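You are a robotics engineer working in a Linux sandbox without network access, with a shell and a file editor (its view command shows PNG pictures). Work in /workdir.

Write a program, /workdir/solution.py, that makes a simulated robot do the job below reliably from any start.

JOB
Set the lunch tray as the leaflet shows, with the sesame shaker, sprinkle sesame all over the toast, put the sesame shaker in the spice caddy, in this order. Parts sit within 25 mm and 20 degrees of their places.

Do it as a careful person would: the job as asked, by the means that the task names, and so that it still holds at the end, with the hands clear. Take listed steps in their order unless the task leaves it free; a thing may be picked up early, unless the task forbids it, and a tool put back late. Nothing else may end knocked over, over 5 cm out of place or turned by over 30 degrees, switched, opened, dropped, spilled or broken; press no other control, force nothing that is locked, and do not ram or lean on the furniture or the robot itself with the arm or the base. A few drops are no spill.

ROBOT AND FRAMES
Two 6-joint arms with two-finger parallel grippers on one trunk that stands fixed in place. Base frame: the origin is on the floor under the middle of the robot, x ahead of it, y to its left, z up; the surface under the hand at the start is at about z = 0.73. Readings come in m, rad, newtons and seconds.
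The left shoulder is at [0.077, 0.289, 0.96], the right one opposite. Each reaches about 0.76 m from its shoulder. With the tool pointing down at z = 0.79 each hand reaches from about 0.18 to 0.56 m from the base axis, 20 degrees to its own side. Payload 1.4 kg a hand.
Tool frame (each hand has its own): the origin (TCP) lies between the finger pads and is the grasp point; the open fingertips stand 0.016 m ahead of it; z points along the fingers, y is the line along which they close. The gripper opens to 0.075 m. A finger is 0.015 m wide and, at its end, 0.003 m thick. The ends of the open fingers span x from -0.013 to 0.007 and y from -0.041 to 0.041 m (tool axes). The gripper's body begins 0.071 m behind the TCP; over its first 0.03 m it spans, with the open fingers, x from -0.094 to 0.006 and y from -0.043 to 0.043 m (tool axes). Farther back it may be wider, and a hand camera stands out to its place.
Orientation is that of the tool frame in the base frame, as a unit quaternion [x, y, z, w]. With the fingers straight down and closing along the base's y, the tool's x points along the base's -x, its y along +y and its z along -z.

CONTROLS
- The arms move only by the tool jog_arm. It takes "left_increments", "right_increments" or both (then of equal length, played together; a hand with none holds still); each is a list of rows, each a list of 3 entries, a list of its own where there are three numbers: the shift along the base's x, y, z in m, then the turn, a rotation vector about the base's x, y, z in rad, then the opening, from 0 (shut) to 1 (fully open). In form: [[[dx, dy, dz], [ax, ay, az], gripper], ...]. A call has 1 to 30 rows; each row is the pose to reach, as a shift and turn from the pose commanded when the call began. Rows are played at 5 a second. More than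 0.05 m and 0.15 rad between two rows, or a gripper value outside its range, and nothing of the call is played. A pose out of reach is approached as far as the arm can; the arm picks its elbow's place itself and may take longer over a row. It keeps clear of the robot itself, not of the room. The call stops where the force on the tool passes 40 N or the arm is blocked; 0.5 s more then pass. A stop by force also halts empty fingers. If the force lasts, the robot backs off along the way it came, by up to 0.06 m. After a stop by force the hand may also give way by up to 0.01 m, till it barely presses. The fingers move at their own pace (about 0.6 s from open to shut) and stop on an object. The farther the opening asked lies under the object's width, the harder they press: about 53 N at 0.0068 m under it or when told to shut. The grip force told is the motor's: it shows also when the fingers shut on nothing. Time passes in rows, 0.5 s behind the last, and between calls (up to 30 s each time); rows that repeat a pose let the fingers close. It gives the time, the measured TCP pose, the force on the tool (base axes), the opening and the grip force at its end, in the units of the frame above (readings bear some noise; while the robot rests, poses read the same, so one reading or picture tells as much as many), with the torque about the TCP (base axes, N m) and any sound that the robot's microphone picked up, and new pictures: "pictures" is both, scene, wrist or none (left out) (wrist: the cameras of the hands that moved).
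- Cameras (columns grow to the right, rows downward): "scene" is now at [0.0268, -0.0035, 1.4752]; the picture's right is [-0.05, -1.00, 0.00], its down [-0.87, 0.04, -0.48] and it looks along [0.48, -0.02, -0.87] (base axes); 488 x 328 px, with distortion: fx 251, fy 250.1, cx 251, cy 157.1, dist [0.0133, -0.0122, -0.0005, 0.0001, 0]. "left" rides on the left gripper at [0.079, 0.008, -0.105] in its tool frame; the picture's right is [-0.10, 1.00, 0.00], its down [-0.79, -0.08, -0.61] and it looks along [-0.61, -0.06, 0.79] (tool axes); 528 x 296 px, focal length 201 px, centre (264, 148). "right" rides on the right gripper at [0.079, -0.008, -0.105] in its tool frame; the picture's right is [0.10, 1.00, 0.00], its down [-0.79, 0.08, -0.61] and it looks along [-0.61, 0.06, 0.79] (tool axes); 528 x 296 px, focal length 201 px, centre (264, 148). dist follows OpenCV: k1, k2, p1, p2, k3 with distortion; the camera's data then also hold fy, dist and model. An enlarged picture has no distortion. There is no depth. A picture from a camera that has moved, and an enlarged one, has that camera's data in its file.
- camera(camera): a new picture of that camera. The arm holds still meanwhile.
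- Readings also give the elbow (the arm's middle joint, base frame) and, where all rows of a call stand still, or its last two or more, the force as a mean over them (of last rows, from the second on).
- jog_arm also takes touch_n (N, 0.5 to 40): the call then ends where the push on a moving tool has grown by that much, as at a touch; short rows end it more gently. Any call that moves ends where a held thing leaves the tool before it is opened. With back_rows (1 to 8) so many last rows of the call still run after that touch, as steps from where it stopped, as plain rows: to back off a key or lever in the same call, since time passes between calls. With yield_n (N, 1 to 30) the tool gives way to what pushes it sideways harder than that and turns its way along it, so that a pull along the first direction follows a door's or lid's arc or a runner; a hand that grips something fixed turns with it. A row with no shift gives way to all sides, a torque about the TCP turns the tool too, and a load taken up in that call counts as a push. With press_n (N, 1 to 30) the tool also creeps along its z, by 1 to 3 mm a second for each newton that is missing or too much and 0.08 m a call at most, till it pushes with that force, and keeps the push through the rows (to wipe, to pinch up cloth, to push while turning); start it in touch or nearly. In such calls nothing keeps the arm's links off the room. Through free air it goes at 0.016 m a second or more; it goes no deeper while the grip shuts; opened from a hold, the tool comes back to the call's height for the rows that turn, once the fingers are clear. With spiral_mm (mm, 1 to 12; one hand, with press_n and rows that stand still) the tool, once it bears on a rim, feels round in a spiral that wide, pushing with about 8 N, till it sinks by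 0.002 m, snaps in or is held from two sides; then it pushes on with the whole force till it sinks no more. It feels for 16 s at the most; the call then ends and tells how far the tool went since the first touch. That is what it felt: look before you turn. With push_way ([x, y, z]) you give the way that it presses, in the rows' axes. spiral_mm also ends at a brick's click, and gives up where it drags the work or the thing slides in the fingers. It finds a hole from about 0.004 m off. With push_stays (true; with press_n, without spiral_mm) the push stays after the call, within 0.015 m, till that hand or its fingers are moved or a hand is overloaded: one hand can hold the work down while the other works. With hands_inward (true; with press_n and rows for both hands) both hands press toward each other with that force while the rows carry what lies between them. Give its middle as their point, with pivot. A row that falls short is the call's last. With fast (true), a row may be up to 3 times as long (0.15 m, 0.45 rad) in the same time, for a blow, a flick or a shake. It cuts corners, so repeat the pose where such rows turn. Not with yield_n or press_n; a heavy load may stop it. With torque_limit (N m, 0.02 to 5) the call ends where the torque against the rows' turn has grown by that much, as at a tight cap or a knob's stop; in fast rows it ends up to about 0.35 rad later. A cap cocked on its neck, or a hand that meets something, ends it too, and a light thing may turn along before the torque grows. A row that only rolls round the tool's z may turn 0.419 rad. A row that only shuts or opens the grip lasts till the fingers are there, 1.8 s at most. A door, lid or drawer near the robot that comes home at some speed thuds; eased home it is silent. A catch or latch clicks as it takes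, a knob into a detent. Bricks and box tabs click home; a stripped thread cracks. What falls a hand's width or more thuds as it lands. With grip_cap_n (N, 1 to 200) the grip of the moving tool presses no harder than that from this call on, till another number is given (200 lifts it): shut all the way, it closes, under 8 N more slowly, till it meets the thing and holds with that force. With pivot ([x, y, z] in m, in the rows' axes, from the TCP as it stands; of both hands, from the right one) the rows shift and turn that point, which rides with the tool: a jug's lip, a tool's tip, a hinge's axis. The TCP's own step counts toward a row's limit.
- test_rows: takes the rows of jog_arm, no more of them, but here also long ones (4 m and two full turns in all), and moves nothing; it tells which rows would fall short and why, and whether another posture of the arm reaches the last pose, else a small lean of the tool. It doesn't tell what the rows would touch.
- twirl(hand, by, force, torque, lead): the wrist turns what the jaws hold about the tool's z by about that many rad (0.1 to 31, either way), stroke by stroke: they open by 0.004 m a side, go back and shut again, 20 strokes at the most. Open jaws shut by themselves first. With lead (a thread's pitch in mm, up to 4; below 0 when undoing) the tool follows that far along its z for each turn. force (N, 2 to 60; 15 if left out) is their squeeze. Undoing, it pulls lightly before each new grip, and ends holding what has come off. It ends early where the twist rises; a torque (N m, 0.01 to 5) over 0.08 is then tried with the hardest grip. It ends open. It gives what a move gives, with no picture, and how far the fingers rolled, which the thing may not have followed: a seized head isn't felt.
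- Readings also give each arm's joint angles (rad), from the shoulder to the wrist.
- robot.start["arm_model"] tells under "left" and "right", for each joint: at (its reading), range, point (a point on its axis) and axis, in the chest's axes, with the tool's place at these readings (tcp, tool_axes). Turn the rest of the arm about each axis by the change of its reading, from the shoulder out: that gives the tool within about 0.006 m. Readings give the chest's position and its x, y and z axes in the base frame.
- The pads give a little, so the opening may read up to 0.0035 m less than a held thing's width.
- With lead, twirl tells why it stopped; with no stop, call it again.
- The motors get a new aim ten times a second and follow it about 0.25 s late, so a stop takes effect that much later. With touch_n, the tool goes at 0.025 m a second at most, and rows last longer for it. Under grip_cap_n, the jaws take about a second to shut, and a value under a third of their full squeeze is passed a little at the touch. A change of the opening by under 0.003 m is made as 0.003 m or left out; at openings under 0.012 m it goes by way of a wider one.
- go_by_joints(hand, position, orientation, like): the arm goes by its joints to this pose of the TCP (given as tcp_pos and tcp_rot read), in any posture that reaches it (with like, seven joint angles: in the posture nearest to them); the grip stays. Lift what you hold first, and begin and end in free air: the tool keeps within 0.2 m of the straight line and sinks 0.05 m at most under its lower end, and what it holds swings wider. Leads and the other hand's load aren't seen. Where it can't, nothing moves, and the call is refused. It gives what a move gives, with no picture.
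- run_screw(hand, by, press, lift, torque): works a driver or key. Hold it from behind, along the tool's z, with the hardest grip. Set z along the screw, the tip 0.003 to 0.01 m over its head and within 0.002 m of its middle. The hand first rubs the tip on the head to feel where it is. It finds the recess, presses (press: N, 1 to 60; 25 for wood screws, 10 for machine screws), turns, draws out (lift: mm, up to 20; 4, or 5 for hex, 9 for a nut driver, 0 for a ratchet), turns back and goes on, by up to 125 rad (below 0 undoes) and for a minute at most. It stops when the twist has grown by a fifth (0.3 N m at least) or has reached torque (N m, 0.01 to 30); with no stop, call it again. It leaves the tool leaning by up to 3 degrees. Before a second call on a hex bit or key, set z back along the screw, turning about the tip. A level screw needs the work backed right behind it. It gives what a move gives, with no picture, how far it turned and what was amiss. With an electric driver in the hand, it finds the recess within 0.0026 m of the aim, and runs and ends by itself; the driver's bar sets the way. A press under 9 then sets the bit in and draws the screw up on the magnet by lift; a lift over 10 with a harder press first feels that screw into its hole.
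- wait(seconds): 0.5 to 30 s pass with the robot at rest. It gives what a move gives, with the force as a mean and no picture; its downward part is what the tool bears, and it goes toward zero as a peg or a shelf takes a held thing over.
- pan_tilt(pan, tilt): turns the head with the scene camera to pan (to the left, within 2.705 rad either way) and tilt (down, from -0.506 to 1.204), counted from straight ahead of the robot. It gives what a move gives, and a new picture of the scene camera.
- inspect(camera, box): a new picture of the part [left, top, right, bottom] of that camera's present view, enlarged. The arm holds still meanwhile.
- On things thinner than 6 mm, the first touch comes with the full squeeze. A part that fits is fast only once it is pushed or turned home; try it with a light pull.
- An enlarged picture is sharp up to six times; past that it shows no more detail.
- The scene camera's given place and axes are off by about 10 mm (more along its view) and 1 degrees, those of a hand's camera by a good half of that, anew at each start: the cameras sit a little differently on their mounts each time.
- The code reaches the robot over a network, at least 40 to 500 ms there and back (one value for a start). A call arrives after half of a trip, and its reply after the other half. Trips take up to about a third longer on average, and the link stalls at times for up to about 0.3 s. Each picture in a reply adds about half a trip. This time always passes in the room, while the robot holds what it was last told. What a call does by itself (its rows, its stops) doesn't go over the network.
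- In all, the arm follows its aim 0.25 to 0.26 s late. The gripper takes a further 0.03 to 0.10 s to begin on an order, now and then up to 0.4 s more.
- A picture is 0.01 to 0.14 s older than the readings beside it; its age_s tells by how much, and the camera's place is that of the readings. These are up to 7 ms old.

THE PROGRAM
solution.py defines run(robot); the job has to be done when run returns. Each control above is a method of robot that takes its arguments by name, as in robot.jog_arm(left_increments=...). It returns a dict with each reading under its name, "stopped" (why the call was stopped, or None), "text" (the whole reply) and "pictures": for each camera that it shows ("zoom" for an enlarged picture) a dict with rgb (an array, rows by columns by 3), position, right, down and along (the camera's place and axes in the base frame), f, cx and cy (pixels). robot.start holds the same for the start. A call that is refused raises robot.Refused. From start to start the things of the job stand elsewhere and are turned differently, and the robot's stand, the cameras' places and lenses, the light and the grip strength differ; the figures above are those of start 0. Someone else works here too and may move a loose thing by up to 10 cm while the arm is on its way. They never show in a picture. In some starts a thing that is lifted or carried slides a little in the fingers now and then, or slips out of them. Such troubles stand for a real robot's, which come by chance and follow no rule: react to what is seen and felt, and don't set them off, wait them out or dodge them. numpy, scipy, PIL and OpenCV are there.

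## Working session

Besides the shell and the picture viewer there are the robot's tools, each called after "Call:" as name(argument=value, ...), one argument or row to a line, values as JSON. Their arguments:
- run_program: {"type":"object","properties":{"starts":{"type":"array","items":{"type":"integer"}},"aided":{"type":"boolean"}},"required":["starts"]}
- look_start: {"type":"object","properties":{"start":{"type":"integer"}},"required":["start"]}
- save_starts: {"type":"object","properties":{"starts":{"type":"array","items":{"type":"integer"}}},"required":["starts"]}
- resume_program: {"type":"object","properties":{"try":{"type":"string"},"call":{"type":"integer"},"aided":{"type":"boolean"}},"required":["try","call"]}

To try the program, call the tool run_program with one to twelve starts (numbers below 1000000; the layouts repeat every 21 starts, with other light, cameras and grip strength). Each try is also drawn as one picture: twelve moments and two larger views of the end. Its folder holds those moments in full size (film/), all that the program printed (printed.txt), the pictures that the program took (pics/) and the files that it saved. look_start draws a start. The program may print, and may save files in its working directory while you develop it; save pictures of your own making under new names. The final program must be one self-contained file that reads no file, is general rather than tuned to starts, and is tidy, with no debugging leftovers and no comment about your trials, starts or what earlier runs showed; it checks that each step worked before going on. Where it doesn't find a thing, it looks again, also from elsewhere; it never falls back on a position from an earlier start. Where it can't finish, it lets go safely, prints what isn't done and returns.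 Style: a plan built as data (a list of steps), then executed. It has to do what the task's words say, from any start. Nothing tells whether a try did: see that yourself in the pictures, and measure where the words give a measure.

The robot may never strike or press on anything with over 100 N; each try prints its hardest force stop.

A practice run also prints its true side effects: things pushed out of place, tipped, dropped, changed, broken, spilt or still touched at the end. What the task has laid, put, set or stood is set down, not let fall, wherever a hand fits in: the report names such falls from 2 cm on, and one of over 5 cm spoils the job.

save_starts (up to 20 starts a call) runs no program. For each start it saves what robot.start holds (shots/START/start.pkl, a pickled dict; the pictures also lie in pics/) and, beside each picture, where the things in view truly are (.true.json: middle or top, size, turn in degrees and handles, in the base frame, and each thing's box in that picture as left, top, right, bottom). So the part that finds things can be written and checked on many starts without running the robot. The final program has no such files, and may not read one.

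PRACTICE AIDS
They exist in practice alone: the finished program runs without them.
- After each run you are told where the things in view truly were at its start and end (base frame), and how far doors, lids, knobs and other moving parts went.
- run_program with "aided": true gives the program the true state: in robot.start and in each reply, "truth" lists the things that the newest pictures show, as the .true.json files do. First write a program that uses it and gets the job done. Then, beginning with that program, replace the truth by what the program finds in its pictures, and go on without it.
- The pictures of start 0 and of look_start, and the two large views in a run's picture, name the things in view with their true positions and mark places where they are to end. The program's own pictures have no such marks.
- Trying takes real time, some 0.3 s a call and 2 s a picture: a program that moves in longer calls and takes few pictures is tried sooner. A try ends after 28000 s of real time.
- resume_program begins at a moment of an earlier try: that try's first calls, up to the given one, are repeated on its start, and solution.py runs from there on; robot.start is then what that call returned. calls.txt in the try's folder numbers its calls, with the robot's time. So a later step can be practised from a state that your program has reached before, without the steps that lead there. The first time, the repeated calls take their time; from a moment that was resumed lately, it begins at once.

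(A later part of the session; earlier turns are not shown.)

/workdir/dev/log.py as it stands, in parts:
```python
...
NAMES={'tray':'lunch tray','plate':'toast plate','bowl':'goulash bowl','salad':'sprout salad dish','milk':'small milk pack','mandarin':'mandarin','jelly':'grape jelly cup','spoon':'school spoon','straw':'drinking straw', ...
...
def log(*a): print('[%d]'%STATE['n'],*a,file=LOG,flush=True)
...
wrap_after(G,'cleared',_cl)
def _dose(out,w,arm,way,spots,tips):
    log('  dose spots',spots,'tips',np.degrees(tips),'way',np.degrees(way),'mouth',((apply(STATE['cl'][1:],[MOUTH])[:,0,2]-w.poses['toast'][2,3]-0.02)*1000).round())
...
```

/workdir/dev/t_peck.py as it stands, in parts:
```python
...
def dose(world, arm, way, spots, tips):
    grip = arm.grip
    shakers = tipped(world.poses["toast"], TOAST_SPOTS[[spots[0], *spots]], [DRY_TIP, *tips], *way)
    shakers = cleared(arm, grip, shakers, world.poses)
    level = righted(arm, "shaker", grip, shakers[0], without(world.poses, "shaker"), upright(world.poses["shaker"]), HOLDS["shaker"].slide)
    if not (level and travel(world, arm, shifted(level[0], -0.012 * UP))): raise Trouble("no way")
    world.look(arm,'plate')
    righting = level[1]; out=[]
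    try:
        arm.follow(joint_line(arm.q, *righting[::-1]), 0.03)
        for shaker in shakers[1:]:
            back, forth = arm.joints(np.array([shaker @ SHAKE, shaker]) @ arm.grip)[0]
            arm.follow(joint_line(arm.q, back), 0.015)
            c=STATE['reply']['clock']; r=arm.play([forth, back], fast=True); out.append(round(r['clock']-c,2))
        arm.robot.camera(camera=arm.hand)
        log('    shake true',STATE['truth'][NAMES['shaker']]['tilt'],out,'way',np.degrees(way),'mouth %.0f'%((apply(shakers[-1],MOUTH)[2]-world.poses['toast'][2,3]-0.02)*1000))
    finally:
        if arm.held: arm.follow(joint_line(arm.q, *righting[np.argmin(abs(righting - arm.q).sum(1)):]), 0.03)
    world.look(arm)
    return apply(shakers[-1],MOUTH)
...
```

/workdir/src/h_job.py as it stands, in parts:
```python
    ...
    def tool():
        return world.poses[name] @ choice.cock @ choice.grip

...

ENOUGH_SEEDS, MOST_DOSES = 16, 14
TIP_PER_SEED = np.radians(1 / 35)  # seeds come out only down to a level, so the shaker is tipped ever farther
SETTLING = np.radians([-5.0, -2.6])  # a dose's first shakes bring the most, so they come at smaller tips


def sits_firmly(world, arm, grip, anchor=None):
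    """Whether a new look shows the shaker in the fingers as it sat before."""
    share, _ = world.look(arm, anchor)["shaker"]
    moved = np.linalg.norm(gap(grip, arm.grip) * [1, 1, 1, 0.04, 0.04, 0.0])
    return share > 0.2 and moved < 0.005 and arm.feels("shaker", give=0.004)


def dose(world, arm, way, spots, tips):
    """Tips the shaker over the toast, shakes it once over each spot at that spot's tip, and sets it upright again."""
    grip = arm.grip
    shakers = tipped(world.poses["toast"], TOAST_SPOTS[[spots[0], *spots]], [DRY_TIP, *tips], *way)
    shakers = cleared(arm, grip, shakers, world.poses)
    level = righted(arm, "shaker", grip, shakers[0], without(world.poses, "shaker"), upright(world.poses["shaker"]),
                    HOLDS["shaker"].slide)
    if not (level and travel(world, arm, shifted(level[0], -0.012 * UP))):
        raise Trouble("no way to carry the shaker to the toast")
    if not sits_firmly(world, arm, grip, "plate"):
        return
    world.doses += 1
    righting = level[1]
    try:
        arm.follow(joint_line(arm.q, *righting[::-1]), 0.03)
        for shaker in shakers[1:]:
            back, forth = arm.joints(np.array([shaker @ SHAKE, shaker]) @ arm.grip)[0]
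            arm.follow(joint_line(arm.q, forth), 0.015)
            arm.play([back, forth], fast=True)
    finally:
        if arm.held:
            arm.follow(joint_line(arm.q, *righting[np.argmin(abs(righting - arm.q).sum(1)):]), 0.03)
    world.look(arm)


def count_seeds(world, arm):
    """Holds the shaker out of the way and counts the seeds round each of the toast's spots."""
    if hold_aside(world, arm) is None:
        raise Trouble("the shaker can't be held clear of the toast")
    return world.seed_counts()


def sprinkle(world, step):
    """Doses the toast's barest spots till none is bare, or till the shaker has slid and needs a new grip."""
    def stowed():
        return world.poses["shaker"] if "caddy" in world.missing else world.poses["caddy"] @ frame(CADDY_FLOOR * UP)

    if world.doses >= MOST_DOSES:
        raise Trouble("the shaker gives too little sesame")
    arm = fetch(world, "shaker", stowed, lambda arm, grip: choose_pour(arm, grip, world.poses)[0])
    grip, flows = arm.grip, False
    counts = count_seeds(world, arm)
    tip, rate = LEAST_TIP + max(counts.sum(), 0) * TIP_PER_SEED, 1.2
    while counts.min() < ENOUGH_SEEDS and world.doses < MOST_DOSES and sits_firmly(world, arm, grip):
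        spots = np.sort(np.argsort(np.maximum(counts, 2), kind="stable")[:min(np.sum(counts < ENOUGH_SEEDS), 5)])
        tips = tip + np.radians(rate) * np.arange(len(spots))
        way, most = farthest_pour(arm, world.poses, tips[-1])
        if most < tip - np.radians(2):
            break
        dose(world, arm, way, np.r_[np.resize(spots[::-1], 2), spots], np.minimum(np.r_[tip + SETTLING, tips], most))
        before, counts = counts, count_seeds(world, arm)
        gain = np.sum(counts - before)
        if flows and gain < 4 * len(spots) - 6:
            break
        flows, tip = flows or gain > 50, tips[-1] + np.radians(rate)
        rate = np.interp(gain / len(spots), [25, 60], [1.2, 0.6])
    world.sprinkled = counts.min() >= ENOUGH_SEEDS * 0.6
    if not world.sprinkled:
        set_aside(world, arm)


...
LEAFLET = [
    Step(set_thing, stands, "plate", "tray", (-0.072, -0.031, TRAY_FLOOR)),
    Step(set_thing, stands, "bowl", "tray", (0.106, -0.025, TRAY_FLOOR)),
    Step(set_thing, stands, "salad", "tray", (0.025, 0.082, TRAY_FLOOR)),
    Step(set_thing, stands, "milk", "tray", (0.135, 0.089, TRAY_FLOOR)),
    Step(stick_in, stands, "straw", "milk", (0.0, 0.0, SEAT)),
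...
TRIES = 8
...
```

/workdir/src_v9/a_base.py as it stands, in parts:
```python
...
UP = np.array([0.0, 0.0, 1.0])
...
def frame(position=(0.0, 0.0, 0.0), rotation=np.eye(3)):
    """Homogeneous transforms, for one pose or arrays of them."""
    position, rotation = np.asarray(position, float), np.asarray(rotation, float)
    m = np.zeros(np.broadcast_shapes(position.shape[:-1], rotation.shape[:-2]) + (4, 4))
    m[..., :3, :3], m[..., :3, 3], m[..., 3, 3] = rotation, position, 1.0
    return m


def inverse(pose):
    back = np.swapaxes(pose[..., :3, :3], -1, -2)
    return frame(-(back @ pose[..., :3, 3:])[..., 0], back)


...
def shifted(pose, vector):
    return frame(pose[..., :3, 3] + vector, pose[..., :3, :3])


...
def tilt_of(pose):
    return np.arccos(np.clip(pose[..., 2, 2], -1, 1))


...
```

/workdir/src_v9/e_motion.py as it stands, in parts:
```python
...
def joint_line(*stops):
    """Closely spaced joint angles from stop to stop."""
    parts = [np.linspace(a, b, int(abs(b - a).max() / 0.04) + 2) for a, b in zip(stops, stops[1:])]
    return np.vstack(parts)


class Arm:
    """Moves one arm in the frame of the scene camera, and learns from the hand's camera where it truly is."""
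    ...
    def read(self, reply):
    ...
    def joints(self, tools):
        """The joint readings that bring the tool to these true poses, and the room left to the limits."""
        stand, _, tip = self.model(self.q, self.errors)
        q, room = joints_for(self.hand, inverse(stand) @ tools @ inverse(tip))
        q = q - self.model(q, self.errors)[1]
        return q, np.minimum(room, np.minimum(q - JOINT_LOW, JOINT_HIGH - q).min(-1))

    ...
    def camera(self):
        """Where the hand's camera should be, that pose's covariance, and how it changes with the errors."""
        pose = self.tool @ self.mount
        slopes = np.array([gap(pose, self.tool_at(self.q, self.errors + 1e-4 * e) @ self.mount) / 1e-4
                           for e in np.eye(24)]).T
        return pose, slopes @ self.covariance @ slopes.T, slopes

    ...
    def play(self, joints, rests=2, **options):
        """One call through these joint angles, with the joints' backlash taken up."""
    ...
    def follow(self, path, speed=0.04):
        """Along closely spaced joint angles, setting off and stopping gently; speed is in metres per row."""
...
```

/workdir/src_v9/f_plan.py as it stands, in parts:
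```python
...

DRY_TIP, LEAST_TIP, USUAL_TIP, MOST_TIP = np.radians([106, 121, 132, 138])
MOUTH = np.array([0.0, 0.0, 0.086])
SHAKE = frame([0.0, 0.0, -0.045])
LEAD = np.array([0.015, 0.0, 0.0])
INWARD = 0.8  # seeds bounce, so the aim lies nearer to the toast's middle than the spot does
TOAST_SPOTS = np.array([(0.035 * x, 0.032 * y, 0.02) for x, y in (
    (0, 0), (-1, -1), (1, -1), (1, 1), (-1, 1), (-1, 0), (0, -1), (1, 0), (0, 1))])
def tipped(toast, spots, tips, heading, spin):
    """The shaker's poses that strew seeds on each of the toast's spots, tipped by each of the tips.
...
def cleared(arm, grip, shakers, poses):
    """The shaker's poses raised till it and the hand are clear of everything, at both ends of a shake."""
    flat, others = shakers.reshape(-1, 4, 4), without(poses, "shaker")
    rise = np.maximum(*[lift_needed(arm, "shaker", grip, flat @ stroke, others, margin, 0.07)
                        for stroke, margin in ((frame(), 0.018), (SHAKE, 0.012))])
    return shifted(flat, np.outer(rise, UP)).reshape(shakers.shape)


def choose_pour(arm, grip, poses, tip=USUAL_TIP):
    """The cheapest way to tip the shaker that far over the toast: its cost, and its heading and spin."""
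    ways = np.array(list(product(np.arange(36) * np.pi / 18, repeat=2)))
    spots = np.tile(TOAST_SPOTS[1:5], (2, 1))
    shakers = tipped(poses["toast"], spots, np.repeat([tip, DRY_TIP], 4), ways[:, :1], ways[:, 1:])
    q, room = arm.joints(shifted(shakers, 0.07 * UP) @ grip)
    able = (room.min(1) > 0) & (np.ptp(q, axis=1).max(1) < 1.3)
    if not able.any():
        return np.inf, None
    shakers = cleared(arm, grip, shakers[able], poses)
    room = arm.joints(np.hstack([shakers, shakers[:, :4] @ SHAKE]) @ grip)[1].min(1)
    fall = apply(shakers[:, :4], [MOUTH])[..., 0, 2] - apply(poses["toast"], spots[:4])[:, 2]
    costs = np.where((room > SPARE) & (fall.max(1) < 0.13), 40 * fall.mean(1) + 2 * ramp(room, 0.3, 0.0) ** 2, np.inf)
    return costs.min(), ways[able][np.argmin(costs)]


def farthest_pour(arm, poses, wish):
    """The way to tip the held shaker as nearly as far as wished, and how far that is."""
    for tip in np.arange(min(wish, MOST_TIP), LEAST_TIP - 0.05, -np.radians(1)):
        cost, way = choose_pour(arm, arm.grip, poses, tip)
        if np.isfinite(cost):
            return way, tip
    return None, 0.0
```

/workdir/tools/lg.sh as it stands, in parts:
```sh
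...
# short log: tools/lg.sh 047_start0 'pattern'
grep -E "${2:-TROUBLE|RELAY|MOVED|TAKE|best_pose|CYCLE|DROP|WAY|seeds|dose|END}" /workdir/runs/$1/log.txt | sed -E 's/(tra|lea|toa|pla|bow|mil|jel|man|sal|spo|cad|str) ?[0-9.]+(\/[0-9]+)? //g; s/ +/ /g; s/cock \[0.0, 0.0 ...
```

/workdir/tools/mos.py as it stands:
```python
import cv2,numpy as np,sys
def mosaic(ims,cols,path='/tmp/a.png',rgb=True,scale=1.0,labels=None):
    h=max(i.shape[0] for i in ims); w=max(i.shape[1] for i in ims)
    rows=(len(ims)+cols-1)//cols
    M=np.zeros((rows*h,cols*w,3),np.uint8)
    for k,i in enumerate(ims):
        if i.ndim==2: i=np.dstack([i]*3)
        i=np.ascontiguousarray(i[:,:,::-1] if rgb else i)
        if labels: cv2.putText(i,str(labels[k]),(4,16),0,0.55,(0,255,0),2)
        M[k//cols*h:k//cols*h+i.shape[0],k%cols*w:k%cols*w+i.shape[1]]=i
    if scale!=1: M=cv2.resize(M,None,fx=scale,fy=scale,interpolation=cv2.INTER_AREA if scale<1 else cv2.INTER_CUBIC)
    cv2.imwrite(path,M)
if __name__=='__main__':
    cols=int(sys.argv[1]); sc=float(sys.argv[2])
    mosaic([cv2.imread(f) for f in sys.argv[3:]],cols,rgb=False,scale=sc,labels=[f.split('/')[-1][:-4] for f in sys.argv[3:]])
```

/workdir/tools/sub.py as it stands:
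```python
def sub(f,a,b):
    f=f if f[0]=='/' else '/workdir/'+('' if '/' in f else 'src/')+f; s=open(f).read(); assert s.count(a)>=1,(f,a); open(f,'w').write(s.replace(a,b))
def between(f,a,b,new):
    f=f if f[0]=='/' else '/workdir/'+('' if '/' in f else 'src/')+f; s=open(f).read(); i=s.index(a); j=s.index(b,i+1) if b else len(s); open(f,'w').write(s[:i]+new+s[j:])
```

```bash
cd /workdir; for s in 78 3 13 44 91 1; do grep -E "SETTING|shake true|NEW|TROUBLE|TAKE shaker" runs/058_start$s/log.txt | sed -E 's/^\[[0-9]+\] +//' | cut -c1-90 | paste -s -d' ' | sed 's/shake true/\n  true/g'; done; python3 - <<'E'
import sys,glob,cv2
sys.path.insert(0,'tools')
from mos import mosaic
ims=[];labs=[]
for s in (78,3,13,44,91,1):
    f=sorted(glob.glob(f'runs/058_start{s}/t*.png'))[-1]
    ims.append(cv2.imread(f)[:,:334,::-1].copy()); labs.append(str(s))
mosaic(ims,6,'/tmp/a.png',labels=labs,scale=0.8)
E
```

```text
SETTING 112 0.06 TAKE shaker left tilt 56 at [-2.1 -0.6 52.3] cock [0.0, 0.0, 0.0] cost 2.9 cpu 11 
  true 113 [1.8, 1.7] way [ 50. 340.] mouth 57 NEW 2 19 median [  1.3 -10.6] sd [28.9 54. ] 
  true 113 [1.7, 1.7] way [ 50. 340.] mouth 54 NEW 2 26 median [ 27.4 -21.5] sd [62.7 45.2] 
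  true 113 [1.7, 1.7] way [ 50. 340.] mouth 53 NEW 2 18 median [-27.5  -0.5] sd [47.7 52.5] 
  true 113 [1.7, 1.6] way [ 50. 340.] mouth 52 NEW 2 17 median [-14.  -15.3] sd [62.3 53. ] 
  true 113 [1.7, 1.6, 1.7, 1.7] way [ 50. 340.] mouth 51 NEW 4 48 median [-11.9   1.6] sd [54.3 37.1]
SETTING 118 0.06 TAKE shaker left tilt 56 at [-1.9  1.1 52.3] cock [0.0, 0.0, 0.0] cost 3.4 cpu 10 
  true 119 [1.6, 1.7] way [240.  40.] mouth 67 NEW 2 151 median [-34.7 -10.4] sd [20.9 25.8] 
  true 119 [1.6, 1.6] way [240.  40.] mouth 65 NEW 2 130 median [-31.5  -8.5] sd [23.2 17.4] 
  true 119 [1.7, 1.7] way [240.  40.] mouth 64 NEW 2 138 median [-33.   -2.1] sd [22.  21.4] 
  true 119 [1.6, 1.7] way [240.  40.] mouth 63 NEW 2 136 median [-27.5  -7.6] sd [25.  21.4] 
  true 119 [1.6, 1.6, 1.6, 1.6] way [240.  40.] mouth 62 NEW 4 127 median [-30.5  -4.3] sd [24.3 25. ]
SETTING 112 0.08 TAKE shaker left tilt 56 at [-2.2  0.  52.3] cock [0.0, 0.0, 0.0] cost 2.9 cpu 10 
  true 113 [1.5, 1.5] way [230.   0.] mouth 51 NEW 2 45 median [-41.1 -10.2] sd [19.2 26.5] 
  true 113 [1.6, 1.6] way [230.   0.] mouth 51 NEW 2 80 median [-44.6 -15.5] sd [19.7 18.8] 
  true 113 [1.6, 1.6] way [230.   0.] mouth 50 NEW 2 77 median [-46.  -15.1] sd [22.2 19.3] 
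  true 113 [1.6, 1.5] way [230.   0.] mouth 49 NEW 2 69 median [-43.7 -12.4] sd [32.2 26. ] 
  true 111 [1.5, 1.5, 1.6, 1.5] way [230.   0.] mouth 48 NEW 4 41 median [-48.9 -12.9] sd [26.4 16.1]
SETTING 118 0.045 TAKE shaker left tilt 56 at [-2.1 -0.6 52.3] cock [0.0, 0.0, 0.0] cost 3.2 cpu 10 
  true 116 [1.6, 1.5] way [ 50. 350.] mouth 61 NEW 2 17 median [22.4 20.2] sd [52.  41.2] 
  true 116 [1.6, 1.6] way [ 50. 350.] mouth 60 NEW 2 21 median [16.7 19.1] sd [55.5 64.8] 
  true 113 [1.6, 1.5] way [ 50. 350.] mouth 59 NEW 2 7 median [23.4 31.4] sd [66.6 21. ] 
  true 113 [1.5, 1.5] way [ 50. 350.] mouth 60 NEW 2 17 median [25.6 39. ] sd [33.3 57.2] 
  true 117 [1.6, 1.6, 1.6, 1.6] way [ 50. 350.] mouth 60 NEW 4 14 median [ 0.3 18.7] sd [59.2 33.7]
SETTING 106 0.08 TAKE shaker left tilt 56 at [-2.2  0.  52.3] cock [0.0, 0.0, 0.0] cost 2.6 cpu 11 
  true 107 [1.5, 1.5] way [230.   0.] mouth 44 NEW 2 92 median [-21.4  -4. ] sd [51.  26.6] 
  true 107 [1.5, 1.5] way [230.   0.] mouth 43 NEW 2 116 median [-31.7  -9.6] sd [24.6 20.1] 
  true 107 [1.5, 1.4] way [230.   0.] mouth 42 NEW 2 99 median [-26.8  -7. ] sd [34.4 19.4] 
  true 106 [1.5, 1.5] way [50.  0.] mouth 41 NEW 2 82 median [29.7  3.9] sd [55.  26.5] 
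  true 107 [1.4, 1.5, 1.4, 1.5] way [50.  0.] mouth 39 NEW 4 54 median [-5.7  1. ] sd [39.2 18.4]
SETTING 106 0.105 TAKE shaker left tilt 56 at [-2.1  0.6 52.3] cock [0.0, 0.0, 0.0] cost 2.6 cpu 11 
  true 107 [1.4, 1.4] way [230.  10.] mouth 49 NEW 2 114 median [-28.2 -14.9] sd [22.2 25.9] 
  true 107 [1.4, 1.4] way [230.  10.] mouth 47 NEW 2 147 median [-31.1  -9.5] sd [31.5 26.3] 
  true 107 [1.4, 1.6] way [230.  20.] mouth 47 NEW 2 91 median [-38.5 -12. ] sd [22.4 24.7] 
  true 103 [1.4, 1.5] way [230.  20.] mouth 48 NEW 2 41 median [-41.4 -21.6] sd [24.6 31.1] 
  true 94 [1.6, 1.4, 1.4, 1.5] way [230.  20.] mouth 49 NEW 4 72 median [-15.2 -15.5] sd [53.  45.9]
```

View /tmp/a.png

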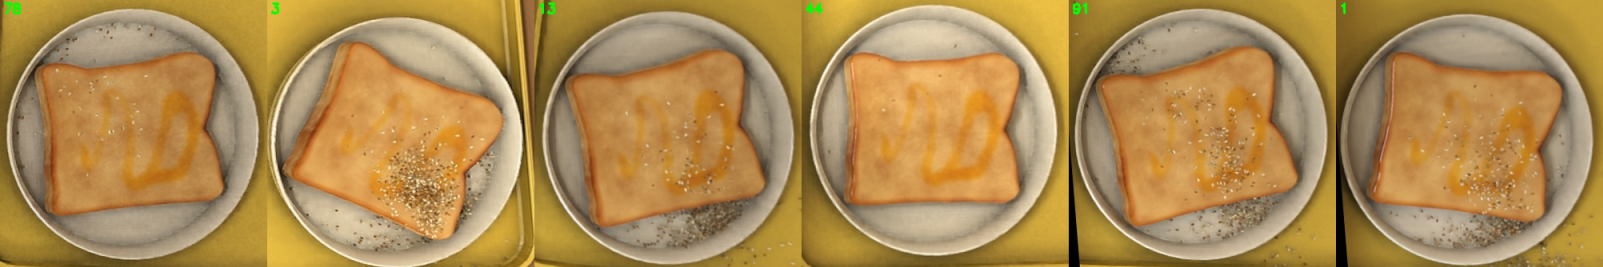

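```bash
cd /workdir; cat tools/sub.py; cat > /tmp/e1.py <<'E'
exec(open('tools/sub.py').read())
sub('f_plan.py','''DRY_TIP, LEAST_TIP, USUAL_TIP, MOST_TIP = np.radians([106, 121, 132, 138])
MOUTH = np.array([0.0, 0.0, 0.086])
SHAKE = frame([0.0, 0.0, -0.045])
LEAD = np.array([0.015, 0.0, 0.0])
''','''# Seeds pour out from a tip of about 125 degrees on. Short of that, each shake brings out a pinch of them.
DRY_TIP, FIRST_TIP, AMPLE_TIP, MOST_TIP = np.radians([102, 115, 123, 136])
MOUTH = np.array([0.0, 0.0, 0.086])
SHAKE = frame([0.0, 0.0, 0.06])
LEAD = np.array([0.02, 0.0, 0.0])
''')
sub('f_plan.py','''margin, 0.07)
                        for stroke, margin in ((frame(), 0.018), (SHAKE, 0.012))])''','''margin, 0.08)
                        for stroke, margin in ((frame(), 0.018), (SHAKE, 0.01))])''')
sub('f_plan.py','tip=USUAL_TIP','tip=AMPLE_TIP')
sub('f_plan.py','shifted(shakers, 0.07 * UP) @ grip','shifted(shakers, 0.08 * UP) @ grip')
sub('f_plan.py','np.arange(min(wish, MOST_TIP), LEAST_TIP - 0.05, -np.radians(1))','np.arange(min(wish, MOST_TIP), DRY_TIP, -np.radians(1))')
between('h_job.py','ENOUGH_SEEDS, MOST_DOSES','def sits_firmly','''ENOUGH_SEEDS, MOST_DOSES = 16, 14
PINCH, TIP_PER_SEED = 35, np.radians(0.1)  # how many seeds a shake is to bring, and how the tip changes that


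''')
sub('h_job.py','''def dose(world, arm, way, spots, tips):
    """Tips the shaker over the toast, shakes it once over each spot at that spot's tip, and sets it upright again."""
    grip = arm.grip
    shakers = tipped(world.poses["toast"], TOAST_SPOTS[[spots[0], *spots]], [DRY_TIP, *tips], *way)
''','''def dose(world, arm, way, spots, tip):
    """Tips the shaker over the toast, shakes it once over each of some spots, and sets it upright again."""
    grip = arm.grip
    shakers = tipped(world.poses["toast"], TOAST_SPOTS[[spots[0], *spots]], [DRY_TIP] + [tip] * len(spots), *way)
''')
sub('h_job.py','''            back, forth = arm.joints(np.array([shaker @ SHAKE, shaker]) @ arm.grip)[0]
            arm.follow(joint_line(arm.q, forth), 0.015)
            arm.play([back, forth], fast=True)
''','''            forth, back = arm.joints(np.array([shaker @ SHAKE, shaker]) @ arm.grip)[0]
            arm.follow(joint_line(arm.q, back), 0.015)
            arm.play([forth, back], fast=True)
''')
between('h_job.py','    grip, flows = arm.grip, False','    world.sprinkled = counts','''    grip, counts, tip = arm.grip, count_seeds(world, arm), FIRST_TIP
    while counts.min() < ENOUGH_SEEDS and world.doses < MOST_DOSES and sits_firmly(world, arm, grip):
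        spots = np.sort(np.argsort(np.maximum(counts, 2), kind="stable")[:min(np.sum(counts < ENOUGH_SEEDS), 5)])
        way, most = farthest_pour(arm, world.poses, tip)
        if most < tip - np.radians(2):
            break
        dose(world, arm, way, spots, most)
        before, counts = counts, count_seeds(world, arm)
        tip += np.clip(PINCH - 1.5 * np.sum(counts - before) / len(spots), -40, 30) * TIP_PER_SEED
''')
E
python3 /tmp/e1.py; sed -i 's/def _dose(out,w,arm,way,spots,tips):/def _dose(out,w,arm,way,spots,tips):\n    tips=np.array([tips])/' dev/log.py
cat > dev/t_sp.py <<'E'

PLAN = [LEAFLET[0], *PLAN[-2:]]
MOST_DOSES=7; TRIES=4
_play0=Arm.play
def _play(arm,joints,rests=2,**o):
    r=_play0(arm,joints,rests,**o)
    if o.get('fast') and STATE['n']-STATE.get('told',0)>12:
        STATE['told']=STATE['n']; arm.robot.camera(camera=arm.hand)
        log('    shake model %.1f true %s'%(np.degrees(tilt_of(arm.tool@inverse(arm.grip))),STATE['truth'][NAMES['shaker']]['tilt']))
    return r
Arm.play=_play
E
sed -n '/^def sprinkle/,/^def is_spr/p' src/h_job.py; cat /tmp/kk.sh; cat tools/kin.py | head -60; tools/build.sh dev/log.py dev/t_sp.py
```

```text
def sub(f,a,b):
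    f=f if f[0]=='/' else '/workdir/'+('' if '/' in f else 'src/')+f; s=open(f).read(); assert s.count(a)>=1,(f,a); open(f,'w').write(s.replace(a,b))
def between(f,a,b,new):
    f=f if f[0]=='/' else '/workdir/'+('' if '/' in f else 'src/')+f; s=open(f).read(); i=s.index(a); j=s.index(b,i+1) if b else len(s); open(f,'w').write(s[:i]+new+s[j:])
def sprinkle(world, step):
    """Doses the toast's barest spots till none is bare, or till the shaker has slid and needs a new grip."""
    def stowed():
        return world.poses["shaker"] if "caddy" in world.missing else world.poses["caddy"] @ frame(CADDY_FLOOR * UP)

    if world.doses >= MOST_DOSES:
        raise Trouble("the shaker gives too little sesame")
    arm = fetch(world, "shaker", stowed, lambda arm, grip: choose_pour(arm, grip, world.poses)[0])
    grip, counts, tip = arm.grip, count_seeds(world, arm), FIRST_TIP
    while counts.min() < ENOUGH_SEEDS and world.doses < MOST_DOSES and sits_firmly(world, arm, grip):
        spots = np.sort(np.argsort(np.maximum(counts, 2), kind="stable")[:min(np.sum(counts < ENOUGH_SEEDS), 5)])
        way, most = farthest_pour(arm, world.poses, tip)
        if most < tip - np.radians(2):
            break
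        dose(world, arm, way, spots, most)
        before, counts = counts, count_seeds(world, arm)
        tip += np.clip(PINCH - 1.5 * np.sum(counts - before) / len(spots), -40, 30) * TIP_PER_SEED
    world.sprinkled = counts.min() >= ENOUGH_SEEDS * 0.6
    if not world.sprinkled:
        set_aside(world, arm)


def is_sprinkled(world, step):
cd /workdir; (timeout 560 python3 tools/kin.py 0 1 2 3 4 5 6 7 8 9 > /tmp/k1.txt 2>&1 &  timeout 560 python3 tools/kin.py 10 11 12 13 14 15 16 17 18 19 > /tmp/k2.txt 2>&1; wait); cat /tmp/k1.txt /tmp/k2.txt | sed 's/aside//g'
exec(open('/workdir/tools/lay.py').read())
# kinematic dry run of the shaker stage
def _play(self,joints,rests=2,**o):
    start=chain(self.hand,self.q)[0]; last=start
    for q in joints:
        t=chain(self.hand,q)[0]; g=gap(last,t); last=t
        k=3 if o.get('fast') else 1
        if np.linalg.norm(g[:3])>0.046*k or np.linalg.norm(g[3:])>0.12*k: print('   BIG ROW',g)
    self.q=np.array(joints[-1])
Arm.play=_play
def _look(w,arm,target=None):
    if arm.held: w.put(arm.held,arm.tool@inverse(arm.grip))
World.look=_look; sits_firmly=lambda *a: True
def world_for(i,seed):
    P,arms=setup(i,1.0,seed); P=laid(P)
    if i==5:
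        for k in ['tray','toast']+[x.thing for x in PLAN[:7]+PLAN[8:9]]: P[k]=shifted(P[k],[0.04,0,0])
    w=World.__new__(World); w.arms=arms; w.poses=P; w.missing=set(); w.doses=0; w.taken={'straw','spoon'}; w.top=np.ones((272,146),np.float32)
    w.top[:, :int((P['tray'][0,3]-0.16-0.15)/0.005)]=0
    return w
def grab(w,c):
    a=c.arm; a.held,a.grip='shaker',c.grip; a.q=a.joints(shifted(w.poses['shaker'],0.012*UP)@c.grip)[0]; return a
if __name__=='__main__':
  for i in map(int,sys.argv[1:]):
    w=world_for(i,i+int(os.environ.get('SEED',0))); P=w.poses; s=''
    cad=P['caddy']@frame(CADDY_FLOOR*UP); fur=lambda a,g: choose_pour(a,g,w.poses)[0]
    for rnd in range(2):
        c=choose_grip(w.arms,'shaker',w.poses['shaker'],cad,w.poses,fur)
        if not c:
            r=choose_relay(w.arms,'shaker',cad,w.poses,w.top,fur); s+=' relay'
            if r is None: s+=' NONE'; break
            w.poses['shaker']=r; c=choose_grip(w.arms,'shaker',r,cad,w.poses,fur)
        a=grab(w,c); s+=' |%s%.0f'%(a.hand[0],180-np.degrees(tilt_of(c.grip)))
        try:
            p=hold_aside(w,a); assert p is not None; s+=' aside(%.2f %.2f)'%tuple(p[:2,3])
            for spots,tip in (([0,1,2,3,4],121),([5,6,7,8],130),([3],136),([1,2],126)):
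                tips=np.radians(tip+np.arange(len(spots))*1.2); way,most=farthest_pour(a,w.poses,tips[-1])
                try: dose(w,a,way,np.array(spots),np.minimum(tips,most)); s+=' ok%.0f'%np.degrees(most)
                except Trouble as t: s+=' FAIL'
                p=hold_aside(w,a)
            q=a.q; s+=' cad' if carry(w,a,cad) is not None else ' NOCAD'
        except Trouble as t: s+=' TROUBLE %s'%t; break
        a.held=None; w.poses['shaker']=p
    print(i,s,flush=True)
2338 solution.py
```

```bash
cd /workdir; sed -i 's/PINCH, TIP_PER_SEED = 35,/PINCH, TIP_PER_SEED = 28,/; s/np.radians(0.1)  # how many seeds a shake is to bring, and how the tip changes that/np.radians(0.15)  # seeds that a shake is to add to the counts, and how the tip changes that/; s/np.clip(PINCH - 1.5 \* np.sum(counts - before) \/ len(spots), -40, 30)/np.clip(PINCH - np.sum(counts - before) \/ len(spots), -24, 24)/' src/h_job.py; sed -i 's/np.radians(\[102, 115, 123, 136\])/np.radians([102, 116, 124, 136])/' src/f_plan.py; tools/build.sh dev/log.py dev/t_sp.py
```

```text
2338 solution.py
```

Call:
run_program(
  starts=[78,3,13,44,91,1,59,10],
  aided=true,
)

```text
start 78: the program ran to its end; ended at 583 s after 239 calls; force stops 0; side effects: none; picture: runs/059_start78/film.png
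truly, at the start (base frame, m): lunch tray middle [0.422, -0.061, 0.738], turned -87.0 degrees; toast plate middle [0.368, 0.256, 0.74], turned -99.0 degrees; goulash bowl middle [0.335, -0.362, 0.758], turned -92.0 degrees; sprout salad dish middle [0.463, -0.319, 0.747], turned -89.0 degrees; small milk pack middle [0.681, -0.381, 0.766], turned 124.0 degrees; mandarin middle [0.365, -0.495, 0.75], turned -142.0 degrees; grape jelly cup middle [0.465, -0.538, 0.747], turned 110.0 degrees; school spoon middle [0.582, -0.471, 0.746], turned -78.0 degrees; drinking straw middle [0.554, -0.3, 0.797], turned -114.0 degrees; sesame shaker middle [0.521, 0.208, 0.773], turned 37.0 degrees; honey toast middle [0.368, 0.255, 0.743]; caddy top [0.578, 0.346, 0.735], turned -104.0 degrees; spoon rest middle [0.58, -0.463, 0.736], turned -78.0 degrees; straw holder middle [0.554, -0.3, 0.747], turned -114.0 degrees
truly, at the end (base frame, m): lunch tray middle [0.422, -0.061, 0.738], turned -87.0 degrees; toast plate middle [0.385, 0.01, 0.744], turned -96.0 degrees; goulash bowl middle [0.335, -0.362, 0.758], turned -92.0 degrees; sprout salad dish middle [0.463, -0.319, 0.747], turned -89.0 degrees; small milk pack middle [0.681, -0.381, 0.766], turned 124.0 degrees; mandarin middle [0.365, -0.495, 0.75], turned -142.0 degrees; grape jelly cup middle [0.465, -0.538, 0.747], turned 110.0 degrees; school spoon middle [0.582, -0.471, 0.746], turned -78.0 degrees; drinking straw middle [0.554, -0.3, 0.797], turned -114.0 degrees; sesame shaker middle [0.582, 0.343, 0.778], turned 8.0 degrees; honey toast middle [0.386, 0.008, 0.747]; caddy top [0.578, 0.346, 0.735], turned -104.0 degrees

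start 3: the program ran to its end; ended at 423 s after 174 calls; force stops 0; side effects: none; picture: runs/059_start3/film.png
truly, at the start (base frame, m): lunch tray middle [0.423, 0.075, 0.738], turned -5.0 degrees; toast plate middle [0.352, 0.397, 0.74], turned -77.0 degrees; goulash bowl middle [0.309, -0.256, 0.758], turned -57.0 degrees; sprout salad dish middle [0.478, -0.189, 0.747], turned -101.0 degrees; small milk pack middle [0.619, -0.283, 0.766], turned -35.0 degrees; mandarin middle [0.467, -0.295, 0.75], turned 15.0 degrees; grape jelly cup middle [0.491, -0.495, 0.747], turned -176.0 degrees; school spoon middle [0.543, -0.364, 0.746], turned -89.0 degrees; drinking straw middle [0.575, -0.201, 0.797], turned -86.0 degrees; sesame shaker middle [0.528, 0.283, 0.773], turned -30.0 degrees; honey toast middle [0.352, 0.396, 0.743]; caddy top [0.586, 0.422, 0.735], turned -84.0 degrees; spoon rest middle [0.543, -0.356, 0.736], turned -89.0 degrees
truly, at the end (base frame, m): lunch tray middle [0.423, 0.075, 0.738], turned -5.0 degrees; toast plate middle [0.496, 0.1, 0.744], turned -59.0 degrees; goulash bowl middle [0.309, -0.256, 0.758], turned -57.0 degrees; sprout salad dish middle [0.478, -0.189, 0.747], turned -101.0 degrees; small milk pack middle [0.619, -0.283, 0.766], turned -35.0 degrees; mandarin middle [0.467, -0.295, 0.75], turned 15.0 degrees; grape jelly cup middle [0.491, -0.495, 0.747], turned -176.0 degrees; school spoon middle [0.543, -0.364, 0.746], turned -89.0 degrees; drinking straw middle [0.575, -0.201, 0.797], turned -86.0 degrees; sesame shaker middle [0.59, 0.42, 0.778], turned -23.0 degrees; honey toast middle [0.494, 0.098, 0.747]; caddy top [0.586, 0.422, 0.735], turned -84.0 degrees

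start 13: the program ran to its end; ended at 844 s after 386 calls; force stops 0; side effects: none; picture: runs/059_start13/film.png
truly, at the start (base frame, m): lunch tray middle [0.414, -0.006, 0.738], turned -83.0 degrees; toast plate middle [0.292, 0.313, 0.74], turned -90.0 degrees; goulash bowl middle [0.281, -0.298, 0.758], turned -85.0 degrees; sprout salad dish middle [0.415, -0.265, 0.747], turned -90.0 degrees; small milk pack middle [0.311, -0.498, 0.766], turned 139.0 degrees; mandarin middle [0.213, -0.501, 0.75], turned -58.0 degrees; grape jelly cup middle [0.675, -0.297, 0.747], turned 125.0 degrees; school spoon middle [0.439, -0.431, 0.746], turned -83.0 degrees; drinking straw middle [0.534, -0.264, 0.797], turned -61.0 degrees; sesame shaker middle [0.573, 0.237, 0.773], turned -110.0 degrees; honey toast middle [0.292, 0.313, 0.743]; caddy top [0.528, 0.344, 0.735], turned -94.0 degrees; straw holder middle [0.534, -0.264, 0.747], turned -61.0 degrees; spoon rest middle [0.438, -0.423, 0.736], turned -83.0 degrees
truly, at the end (base frame, m): lunch tray middle [0.414, -0.006, 0.738], turned -83.0 degrees; toast plate middle [0.372, 0.06, 0.744], turned -101.0 degrees; goulash bowl middle [0.281, -0.298, 0.758], turned -85.0 degrees; sprout salad dish middle [0.415, -0.265, 0.747], turned -90.0 degrees; small milk pack middle [0.311, -0.498, 0.766], turned 139.0 degrees; mandarin middle [0.213, -0.501, 0.75], turned -58.0 degrees; grape jelly cup middle [0.675, -0.297, 0.747], turned 125.0 degrees; school spoon middle [0.439, -0.431, 0.746], turned -83.0 degrees; drinking straw middle [0.534, -0.264, 0.797], turned -61.0 degrees; sesame shaker middle [0.532, 0.343, 0.778], turned -108.0 degrees; honey toast middle [0.371, 0.06, 0.747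]; caddy top [0.528, 0.344, 0.735], turned -94.0 degrees
Trouble: the left arm was stopped: out of reach
Trouble: the shaker gives too little sesame
Not done: sprinkle shaker, toast

start 44: the program ran to its end; ended at 835 s after 364 calls; force stops 0; side effects: none; picture: runs/059_start44/film.png
truly, at the start (base frame, m): lunch tray middle [0.376, -0.103, 0.738], turned -92.0 degrees; toast plate middle [0.321, 0.273, 0.74], turned -90.0 degrees; goulash bowl middle [0.268, -0.386, 0.758], turned -12.0 degrees; sprout salad dish middle [0.404, -0.391, 0.747], turned -92.0 degrees; small milk pack middle [0.406, -0.497, 0.766], turned -64.0 degrees; mandarin middle [0.375, -0.59, 0.75], turned -21.0 degrees; grape jelly cup middle [0.59, -0.416, 0.747], turned 43.0 degrees; school spoon middle [0.503, -0.443, 0.746], turned -100.0 degrees; drinking straw middle [0.579, -0.337, 0.797], turned -78.0 degrees; sesame shaker middle [0.527, 0.173, 0.773], turned 4.0 degrees; honey toast middle [0.321, 0.273, 0.743]; caddy top [0.538, 0.283, 0.735], turned -99.0 degrees; spoon rest middle [0.504, -0.435, 0.736], turned -100.0 degrees; spice caddy middle [0.538, 0.283, 0.741], turned -99.0 degrees
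truly, at the end (base frame, m): lunch tray middle [0.376, -0.103, 0.738], turned -92.0 degrees; toast plate middle [0.348, -0.032, 0.744], turned -92.0 degrees; goulash bowl middle [0.268, -0.386, 0.758], turned -12.0 degrees; sprout salad dish middle [0.404, -0.391, 0.747], turned -92.0 degrees; small milk pack middle [0.406, -0.497, 0.766], turned -64.0 degrees; mandarin middle [0.375, -0.59, 0.75], turned -21.0 degrees; grape jelly cup middle [0.59, -0.416, 0.747], turned 43.0 degrees; school spoon middle [0.503, -0.443, 0.746], turned -100.0 degrees; drinking straw middle [0.579, -0.337, 0.797], turned -78.0 degrees; sesame shaker middle [0.539, 0.286, 0.778], turned 18.0 degrees; honey toast middle [0.347, -0.032, 0.747]; caddy top [0.538, 0.283, 0.735], turned -99.0 degrees
Trouble: the shaker gives too little sesame
Trouble: the shaker gives too little sesame
Not done: sprinkle shaker, toast

start 91: the program ran to its end; ended at 568 s after 260 calls; force stops 0; side effects: none; picture: runs/059_start91/film.png
truly, at the start (base frame, m): lunch tray middle [0.376, 0.003, 0.738], turned -88.0 degrees; toast plate middle [0.294, 0.336, 0.74], turned -88.0 degrees; goulash bowl middle [0.253, -0.275, 0.758], turned -15.0 degrees; sprout salad dish middle [0.67, -0.306, 0.747], turned -99.0 degrees; small milk pack middle [0.612, -0.432, 0.766], turned 90.0 degrees; mandarin middle [0.327, -0.424, 0.75], turned 113.0 degrees; grape jelly cup middle [0.241, -0.476, 0.747], turned 150.0 degrees; school spoon middle [0.446, -0.392, 0.746], turned -122.0 degrees; drinking straw middle [0.419, -0.258, 0.797], turned -61.0 degrees; sesame shaker middle [0.523, 0.277, 0.773], turned 83.0 degrees; honey toast middle [0.294, 0.335, 0.743]; caddy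 top [0.474, 0.404, 0.735], turned -106.0 degrees; spoon rest middle [0.45, -0.385, 0.736], turned -122.0 degrees; straw holder middle [0.419, -0.258, 0.747], turned -61.0 degrees
truly, at the end (base frame, m): lunch tray middle [0.376, 0.003, 0.738], turned -88.0 degrees; toast plate middle [0.341, 0.072, 0.744], turned -104.0 degrees; goulash bowl middle [0.253, -0.275, 0.758], turned -15.0 degrees; sprout salad dish middle [0.67, -0.306, 0.747], turned -99.0 degrees; small milk pack middle [0.612, -0.432, 0.766], turned 90.0 degrees; mandarin middle [0.327, -0.424, 0.75], turned 113.0 degrees; grape jelly cup middle [0.241, -0.476, 0.747], turned 150.0 degrees; school spoon middle [0.446, -0.392, 0.746], turned -122.0 degrees; drinking straw middle [0.419, -0.258, 0.797], turned -61.0 degrees; sesame shaker middle [0.473, 0.406, 0.778], turned -172.0 degrees; honey toast middle [0.339, 0.073, 0.747]; caddy top [0.474, 0.404, 0.735], turned -106.0 degrees

start 1: the program ran to its end; ended at 435 s after 198 calls; force stops 0; side effects: none; picture: runs/059_start1/film.png
truly, at the start (base frame, m): lunch tray middle [0.356, 0.016, 0.738], turned 91.0 degrees; toast plate middle [0.295, 0.332, 0.74], turned -84.0 degrees; goulash bowl middle [0.277, -0.272, 0.758], turned 10.0 degrees; sprout salad dish middle [0.424, -0.232, 0.747], turned -94.0 degrees; small milk pack middle [0.283, -0.538, 0.766], turned -42.0 degrees; mandarin middle [0.266, -0.457, 0.75], turned 178.0 degrees; grape jelly cup middle [0.625, -0.389, 0.747], turned 27.0 degrees; school spoon middle [0.463, -0.371, 0.746], turned -95.0 degrees; drinking straw middle [0.603, -0.226, 0.797], turned -68.0 degrees; sesame shaker middle [0.517, 0.245, 0.773], turned -145.0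 degrees; honey toast middle [0.296, 0.332, 0.743]; caddy top [0.478, 0.384, 0.735], turned -67.0 degrees; spice caddy middle [0.478, 0.384, 0.741], turned -67.0 degrees; spoon rest middle [0.463, -0.364, 0.736], turned -95.0 degrees; school lunch leaflet middle [0.71, 0.065, 0.863], turned -81.0 degrees; straw holder middle [0.603, -0.226, 0.747], turned -68.0 degrees
truly, at the end (base frame, m): lunch tray middle [0.356, 0.016, 0.738], turned 91.0 degrees; toast plate middle [0.321, 0.089, 0.744], turned -83.0 degrees; goulash bowl middle [0.277, -0.272, 0.758], turned 10.0 degrees; sprout salad dish middle [0.424, -0.232, 0.747], turned -94.0 degrees; small milk pack middle [0.283, -0.538, 0.766], turned -42.0 degrees; mandarin middle [0.266, -0.457, 0.75], turned 178.0 degrees; grape jelly cup middle [0.625, -0.389, 0.747], turned 27.0 degrees; school spoon middle [0.463, -0.371, 0.746], turned -95.0 degrees; drinking straw middle [0.603, -0.226, 0.797], turned -68.0 degrees; sesame shaker middle [0.483, 0.384, 0.778], turned -150.0 degrees; honey toast middle [0.323, 0.089, 0.747]; caddy top [0.478, 0.384, 0.735], turned -67.0 degrees

start 59: the program ran to its end; ended at 576 s after 250 calls; force stops 0; side effects: none; picture: runs/059_start59/film.png
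truly, at the start (base frame, m): lunch tray middle [0.437, -0.002, 0.738], turned -93.0 degrees; toast plate middle [0.42, 0.296, 0.74], turned -90.0 degrees; goulash bowl middle [0.386, -0.301, 0.758], turned -177.0 degrees; sprout salad dish middle [0.509, -0.263, 0.747], turned -94.0 degrees; small milk pack middle [0.41, -0.562, 0.766], turned 18.0 degrees; mandarin middle [0.356, -0.448, 0.75], turned -136.0 degrees; grape jelly cup middle [0.5, -0.512, 0.747], turned -5.0 degrees; school spoon middle [0.666, -0.389, 0.746], turned -91.0 degrees; drinking straw middle [0.626, -0.183, 0.797], turned -95.0 degrees; sesame shaker middle [0.629, 0.167, 0.773], turned -13.0 degrees; honey toast middle [0.421, 0.295, 0.743]; caddy top [0.625, 0.33, 0.735], turned 105.0 degrees
truly, at the end (base frame, m): lunch tray middle [0.437, -0.002, 0.738], turned -93.0 degrees; toast plate middle [0.409, 0.073, 0.744], turned -113.0 degrees; goulash bowl middle [0.386, -0.301, 0.758], turned -177.0 degrees; sprout salad dish middle [0.509, -0.263, 0.747], turned -94.0 degrees; small milk pack middle [0.41, -0.562, 0.766], turned 18.0 degrees; mandarin middle [0.356, -0.448, 0.75], turned -136.0 degrees; grape jelly cup middle [0.5, -0.512, 0.747], turned -5.0 degrees; school spoon middle [0.666, -0.389, 0.746], turned -91.0 degrees; drinking straw middle [0.626, -0.183, 0.797], turned -95.0 degrees; sesame shaker middle [0.635, 0.326, 0.778], turned -4.0 degrees; honey toast middle [0.41, 0.071, 0.747]; caddy top [0.625, 0.33, 0.735], turned 105.0 degrees

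start 10: the program ran to its end; ended at 523 s after 203 calls; force stops 0; side effects: none; picture: runs/059_start10/film.png
truly, at the start (base frame, m): lunch tray middle [0.421, 0.058, 0.738], turned -90.0 degrees; toast plate middle [0.42, 0.446, 0.74], turned -114.0 degrees; goulash bowl middle [0.326, -0.239, 0.758], turned 7.0 degrees; sprout salad dish middle [0.471, -0.203, 0.747], turned -93.0 degrees; small milk pack middle [0.442, -0.342, 0.766], turned 179.0 degrees; mandarin middle [0.361, -0.463, 0.75], turned -116.0 degrees; grape jelly cup middle [0.34, -0.362, 0.747], turned -172.0 degrees; school spoon middle [0.617, -0.34, 0.746], turned -110.0 degrees; drinking straw middle [0.607, -0.132, 0.797], turned -89.0 degrees; sesame shaker middle [0.622, 0.209, 0.773], turned 111.0 degrees; honey toast middle [0.42, 0.445, 0.743]; caddy top [0.635, 0.34, 0.735], turned 111.0 degrees; straw holder middle [0.607, -0.132, 0.747], turned -89.0 degrees
truly, at the end (base frame, m): lunch tray middle [0.421, 0.058, 0.738], turned -90.0 degrees; toast plate middle [0.389, 0.132, 0.744], turned -115.0 degrees; goulash bowl middle [0.326, -0.239, 0.758], turned 7.0 degrees; sprout salad dish middle [0.471, -0.203, 0.747], turned -93.0 degrees; small milk pack middle [0.442, -0.342, 0.766], turned 179.0 degrees; mandarin middle [0.361, -0.463, 0.75], turned -116.0 degrees; grape jelly cup middle [0.34, -0.362, 0.747], turned -172.0 degrees; school spoon middle [0.617, -0.34, 0.746], turned -110.0 degrees; drinking straw middle [0.607, -0.132, 0.797], turned -89.0 degrees; sesame shaker middle [0.642, 0.342, 0.778], turned 162.0 degrees; honey toast middle [0.388, 0.132, 0.747]; caddy top [0.635, 0.34, 0.735], turned 111.0 degrees
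```

```bash
cd /workdir; cat > tools/sp.py <<'E'
import sys,glob,re,cv2
sys.path.insert(0,'/workdir/tools')
from mos import mosaic
run=sys.argv[1]; ims=[];labs=[]
for d in sorted(glob.glob(f'/workdir/runs/{run}_start*')):
    s=d.split('start')[-1]; out=''; tr=''
    try: lines=open(d+'/log.txt').read().split('\n')
    except Exception: continue
    for l in lines:
        if 'shake model' in l: tr=tr or l.split()[-1]
        elif 'dose spots' in l: out+='\n   %s %s/%s w%s'%(re.search(r'spots (\[.*?\])',l)[1].replace(' ',''),re.search(r'tips \[(.*?)\]',l)[1],tr,re.search(r'way \[ *(\d+)',l)[1]); tr=''
        elif '] seeds' in l and out: out+=' '+re.sub(' +',' ',l.split('seeds')[1].strip())
        elif 'TAKE shaker' in l and out: out+=' RETAKE'
        elif 'TROUBLE' in l and (out or 'shaker' in l): out+=' !'+l.split('TROUBLE')[1][:45]
    if len(sys.argv)>2: print(s,out.count('\n'),'doses',re.findall(r'\[[ \d-]+\] n \d+ on \d+',out)[-1:], re.findall(r'RETAKE|!.{20}',out))
    else: print(s,out)
    f=sorted(glob.glob(d+'/t*.png'))
    if f: ims.append(cv2.imread(f[-1])[:,:334,::-1].copy()); labs.append(s)
mosaic(ims,4 if len(ims)<9 else 5 if len(ims)<11 else 6,'/tmp/a.png',labels=labs,scale=1.0 if len(ims)<11 else 0.9)
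E
python3 tools/sp.py 059
```

```text
1 
   [01234] 116./116 w50 [10 4 4 7 6 3 12 3 4] n 159 on 84
   [12578] 118.6/119 w60 [19 22 9 11 13 11 18 12 12] n 284 on 197
   [23578] 120.6/117 w60 [17 23 12 12 11 11 16 14 10] n 282 on 195
   [23458] 124.2/123 w60 [29 22 28 23 24 20 30 40 28] n 468 on 341
10 
   [01234] 116./117 w230 [1 2 2 2 2 0 4 6 2] n 90 on 37
   [01234] 119.6/120 w80 [36 9 11 10 7 8 20 18 13] n 277 on 200
   [12345] 120.4/120 w80 [42 28 23 7 15 14 20 27 16] n 362 on 279
   [345] 122.8/123 w230 [41 27 19 41 16 25 25 49 21] n 486 on 390
13 
   [01234] 116./117 w60 [16 3 9 5 5 7 7 8 8] n 132 on 95
   [13456] 118.2/118 w60 [25 10 7 6 8 14 9 12 11] n 194 on 149
   [12346] 121.3/119 w60 [21 26 15 8 11 16 19 11 5] n 240 on 180 RETAKE [21 23 16 7 11 17 18 11 9] n 238 on 183
   [3478] 116./118 w200 [29 25 11 5 10 15 18 18 10] n 258 on 200
   [23458] 119.6/121 w190 [27 25 22 13 10 21 18 31 12] n 320 on 261 ! the left arm was stopped: out of reach RETAKE [19 28 24 5 7 25 23 28 10] n 309 on 249
   [348] 116./115 w200 [22 26 22 7 9 25 24 25 11] n 313 on 258
   [348] 119.6/117 w190 [23 27 22 6 10 23 23 24 14] n 313 on 253 ! the shaker gives too little sesame RETAKE
3 
   [01234] 116./117 w230 [32 12 6 7 2 5 7 6 7] n 178 on 129
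   [23457] 117.7/119 w230 [40 12 16 20 14 10 16 15 19] n 315 on 247
   [1457] 119.5/121 w230 [49 38 21 22 25 26 36 23 23] n 435 on 371
44 
   [01234] 116./117 w50 [24 5 5 6 1 4 9 7 10] n 180 on 110
   [12345] 118.1/118 w50 [28 10 7 13 10 16 9 9 18] n 259 on 173
   [12467] 120.8/119 w50 [31 15 10 14 9 19 12 13 18] n 311 on 210
   [23467] 124.4/111 w60 [28 13 11 18 6 20 12 16 18] n 325 on 218
   [1246] 128./115 w60 [29 14 10 15 7 20 13 14 17] n 303 on 209
   [12467] 130.6/119 w40 [35 13 9 13 11 21 15 17 23] n 354 on 241 RETAKE [31 17 13 17 8 20 13 19 24] n 336 on 235
   [246] 116./113 w60 [30 13 12 18 8 19 15 19 23] n 347 on 234 ! the shaker gives too little sesame ! the shaker gives too little sesame RETAKE
59 
   [01234] 116./117 w220 [15 7 4 1 0 3 19 4 0] n 115 on 69
   [23458] 118.6/120 w220 [29 7 28 1 8 7 26 3 5] n 222 on 156
   [13578] 121./119 w70 [29 19 27 6 10 18 31 14 7] n 308 on 223
   [3478] 123.8/120 w220 [30 21 29 12 10 21 31 26 13] n 350 on 266
   [348] 126.8/121 w70 [38 18 28 11 9 20 32 22 21] n 404 on 295
   [34] 130.4/127 w220 [42 21 30 42 14 23 34 30 32] n 502 on 379
   [4] 129.4/125 w220 [48 21 30 37 21 23 34 31 41] n 522 on 401
78 
   [01234] 116./117 w60 [25 3 10 8 0 5 8 9 12] n 163 on 117
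   [13456] 117.8/118 w60 [40 17 10 9 4 20 18 13 15] n 262 on 198
   [23478] 120./121 w60 [48 16 42 14 4 20 20 32 19] n 358 on 292 RETAKE [43 15 36 15 10 22 21 38 26] n 361 on 297
   [134] 116./117 w70 [50 16 38 16 14 23 22 41 29] n 396 on 329
   [4] 119./120 w200 [44 16 40 17 16 30 22 42 30] n 404 on 336
91 
   [01234] 116./117 w60 [26 14 5 4 4 8 9 8 15] n 193 on 138
   [23457] 117.4/118 w60 [38 14 40 9 9 20 15 32 19] n 337 on 266
   [1346] 118.5/119 w60 [47 37 39 7 14 28 29 32 23] n 432 on 348 RETAKE [39 32 39 6 17 24 22 34 33] n 416 on 337
   [3] 116./117 w70 [49 28 36 14 12 24 30 32 28] n 430 on 355
   [34] 119.2/120 w100 [51 27 35 20 13 28 28 43 37] n 482 on 390
   [4] 121.2/122 w100 [52 30 36 19 16 31 26 43 37] n 499 on 402
```

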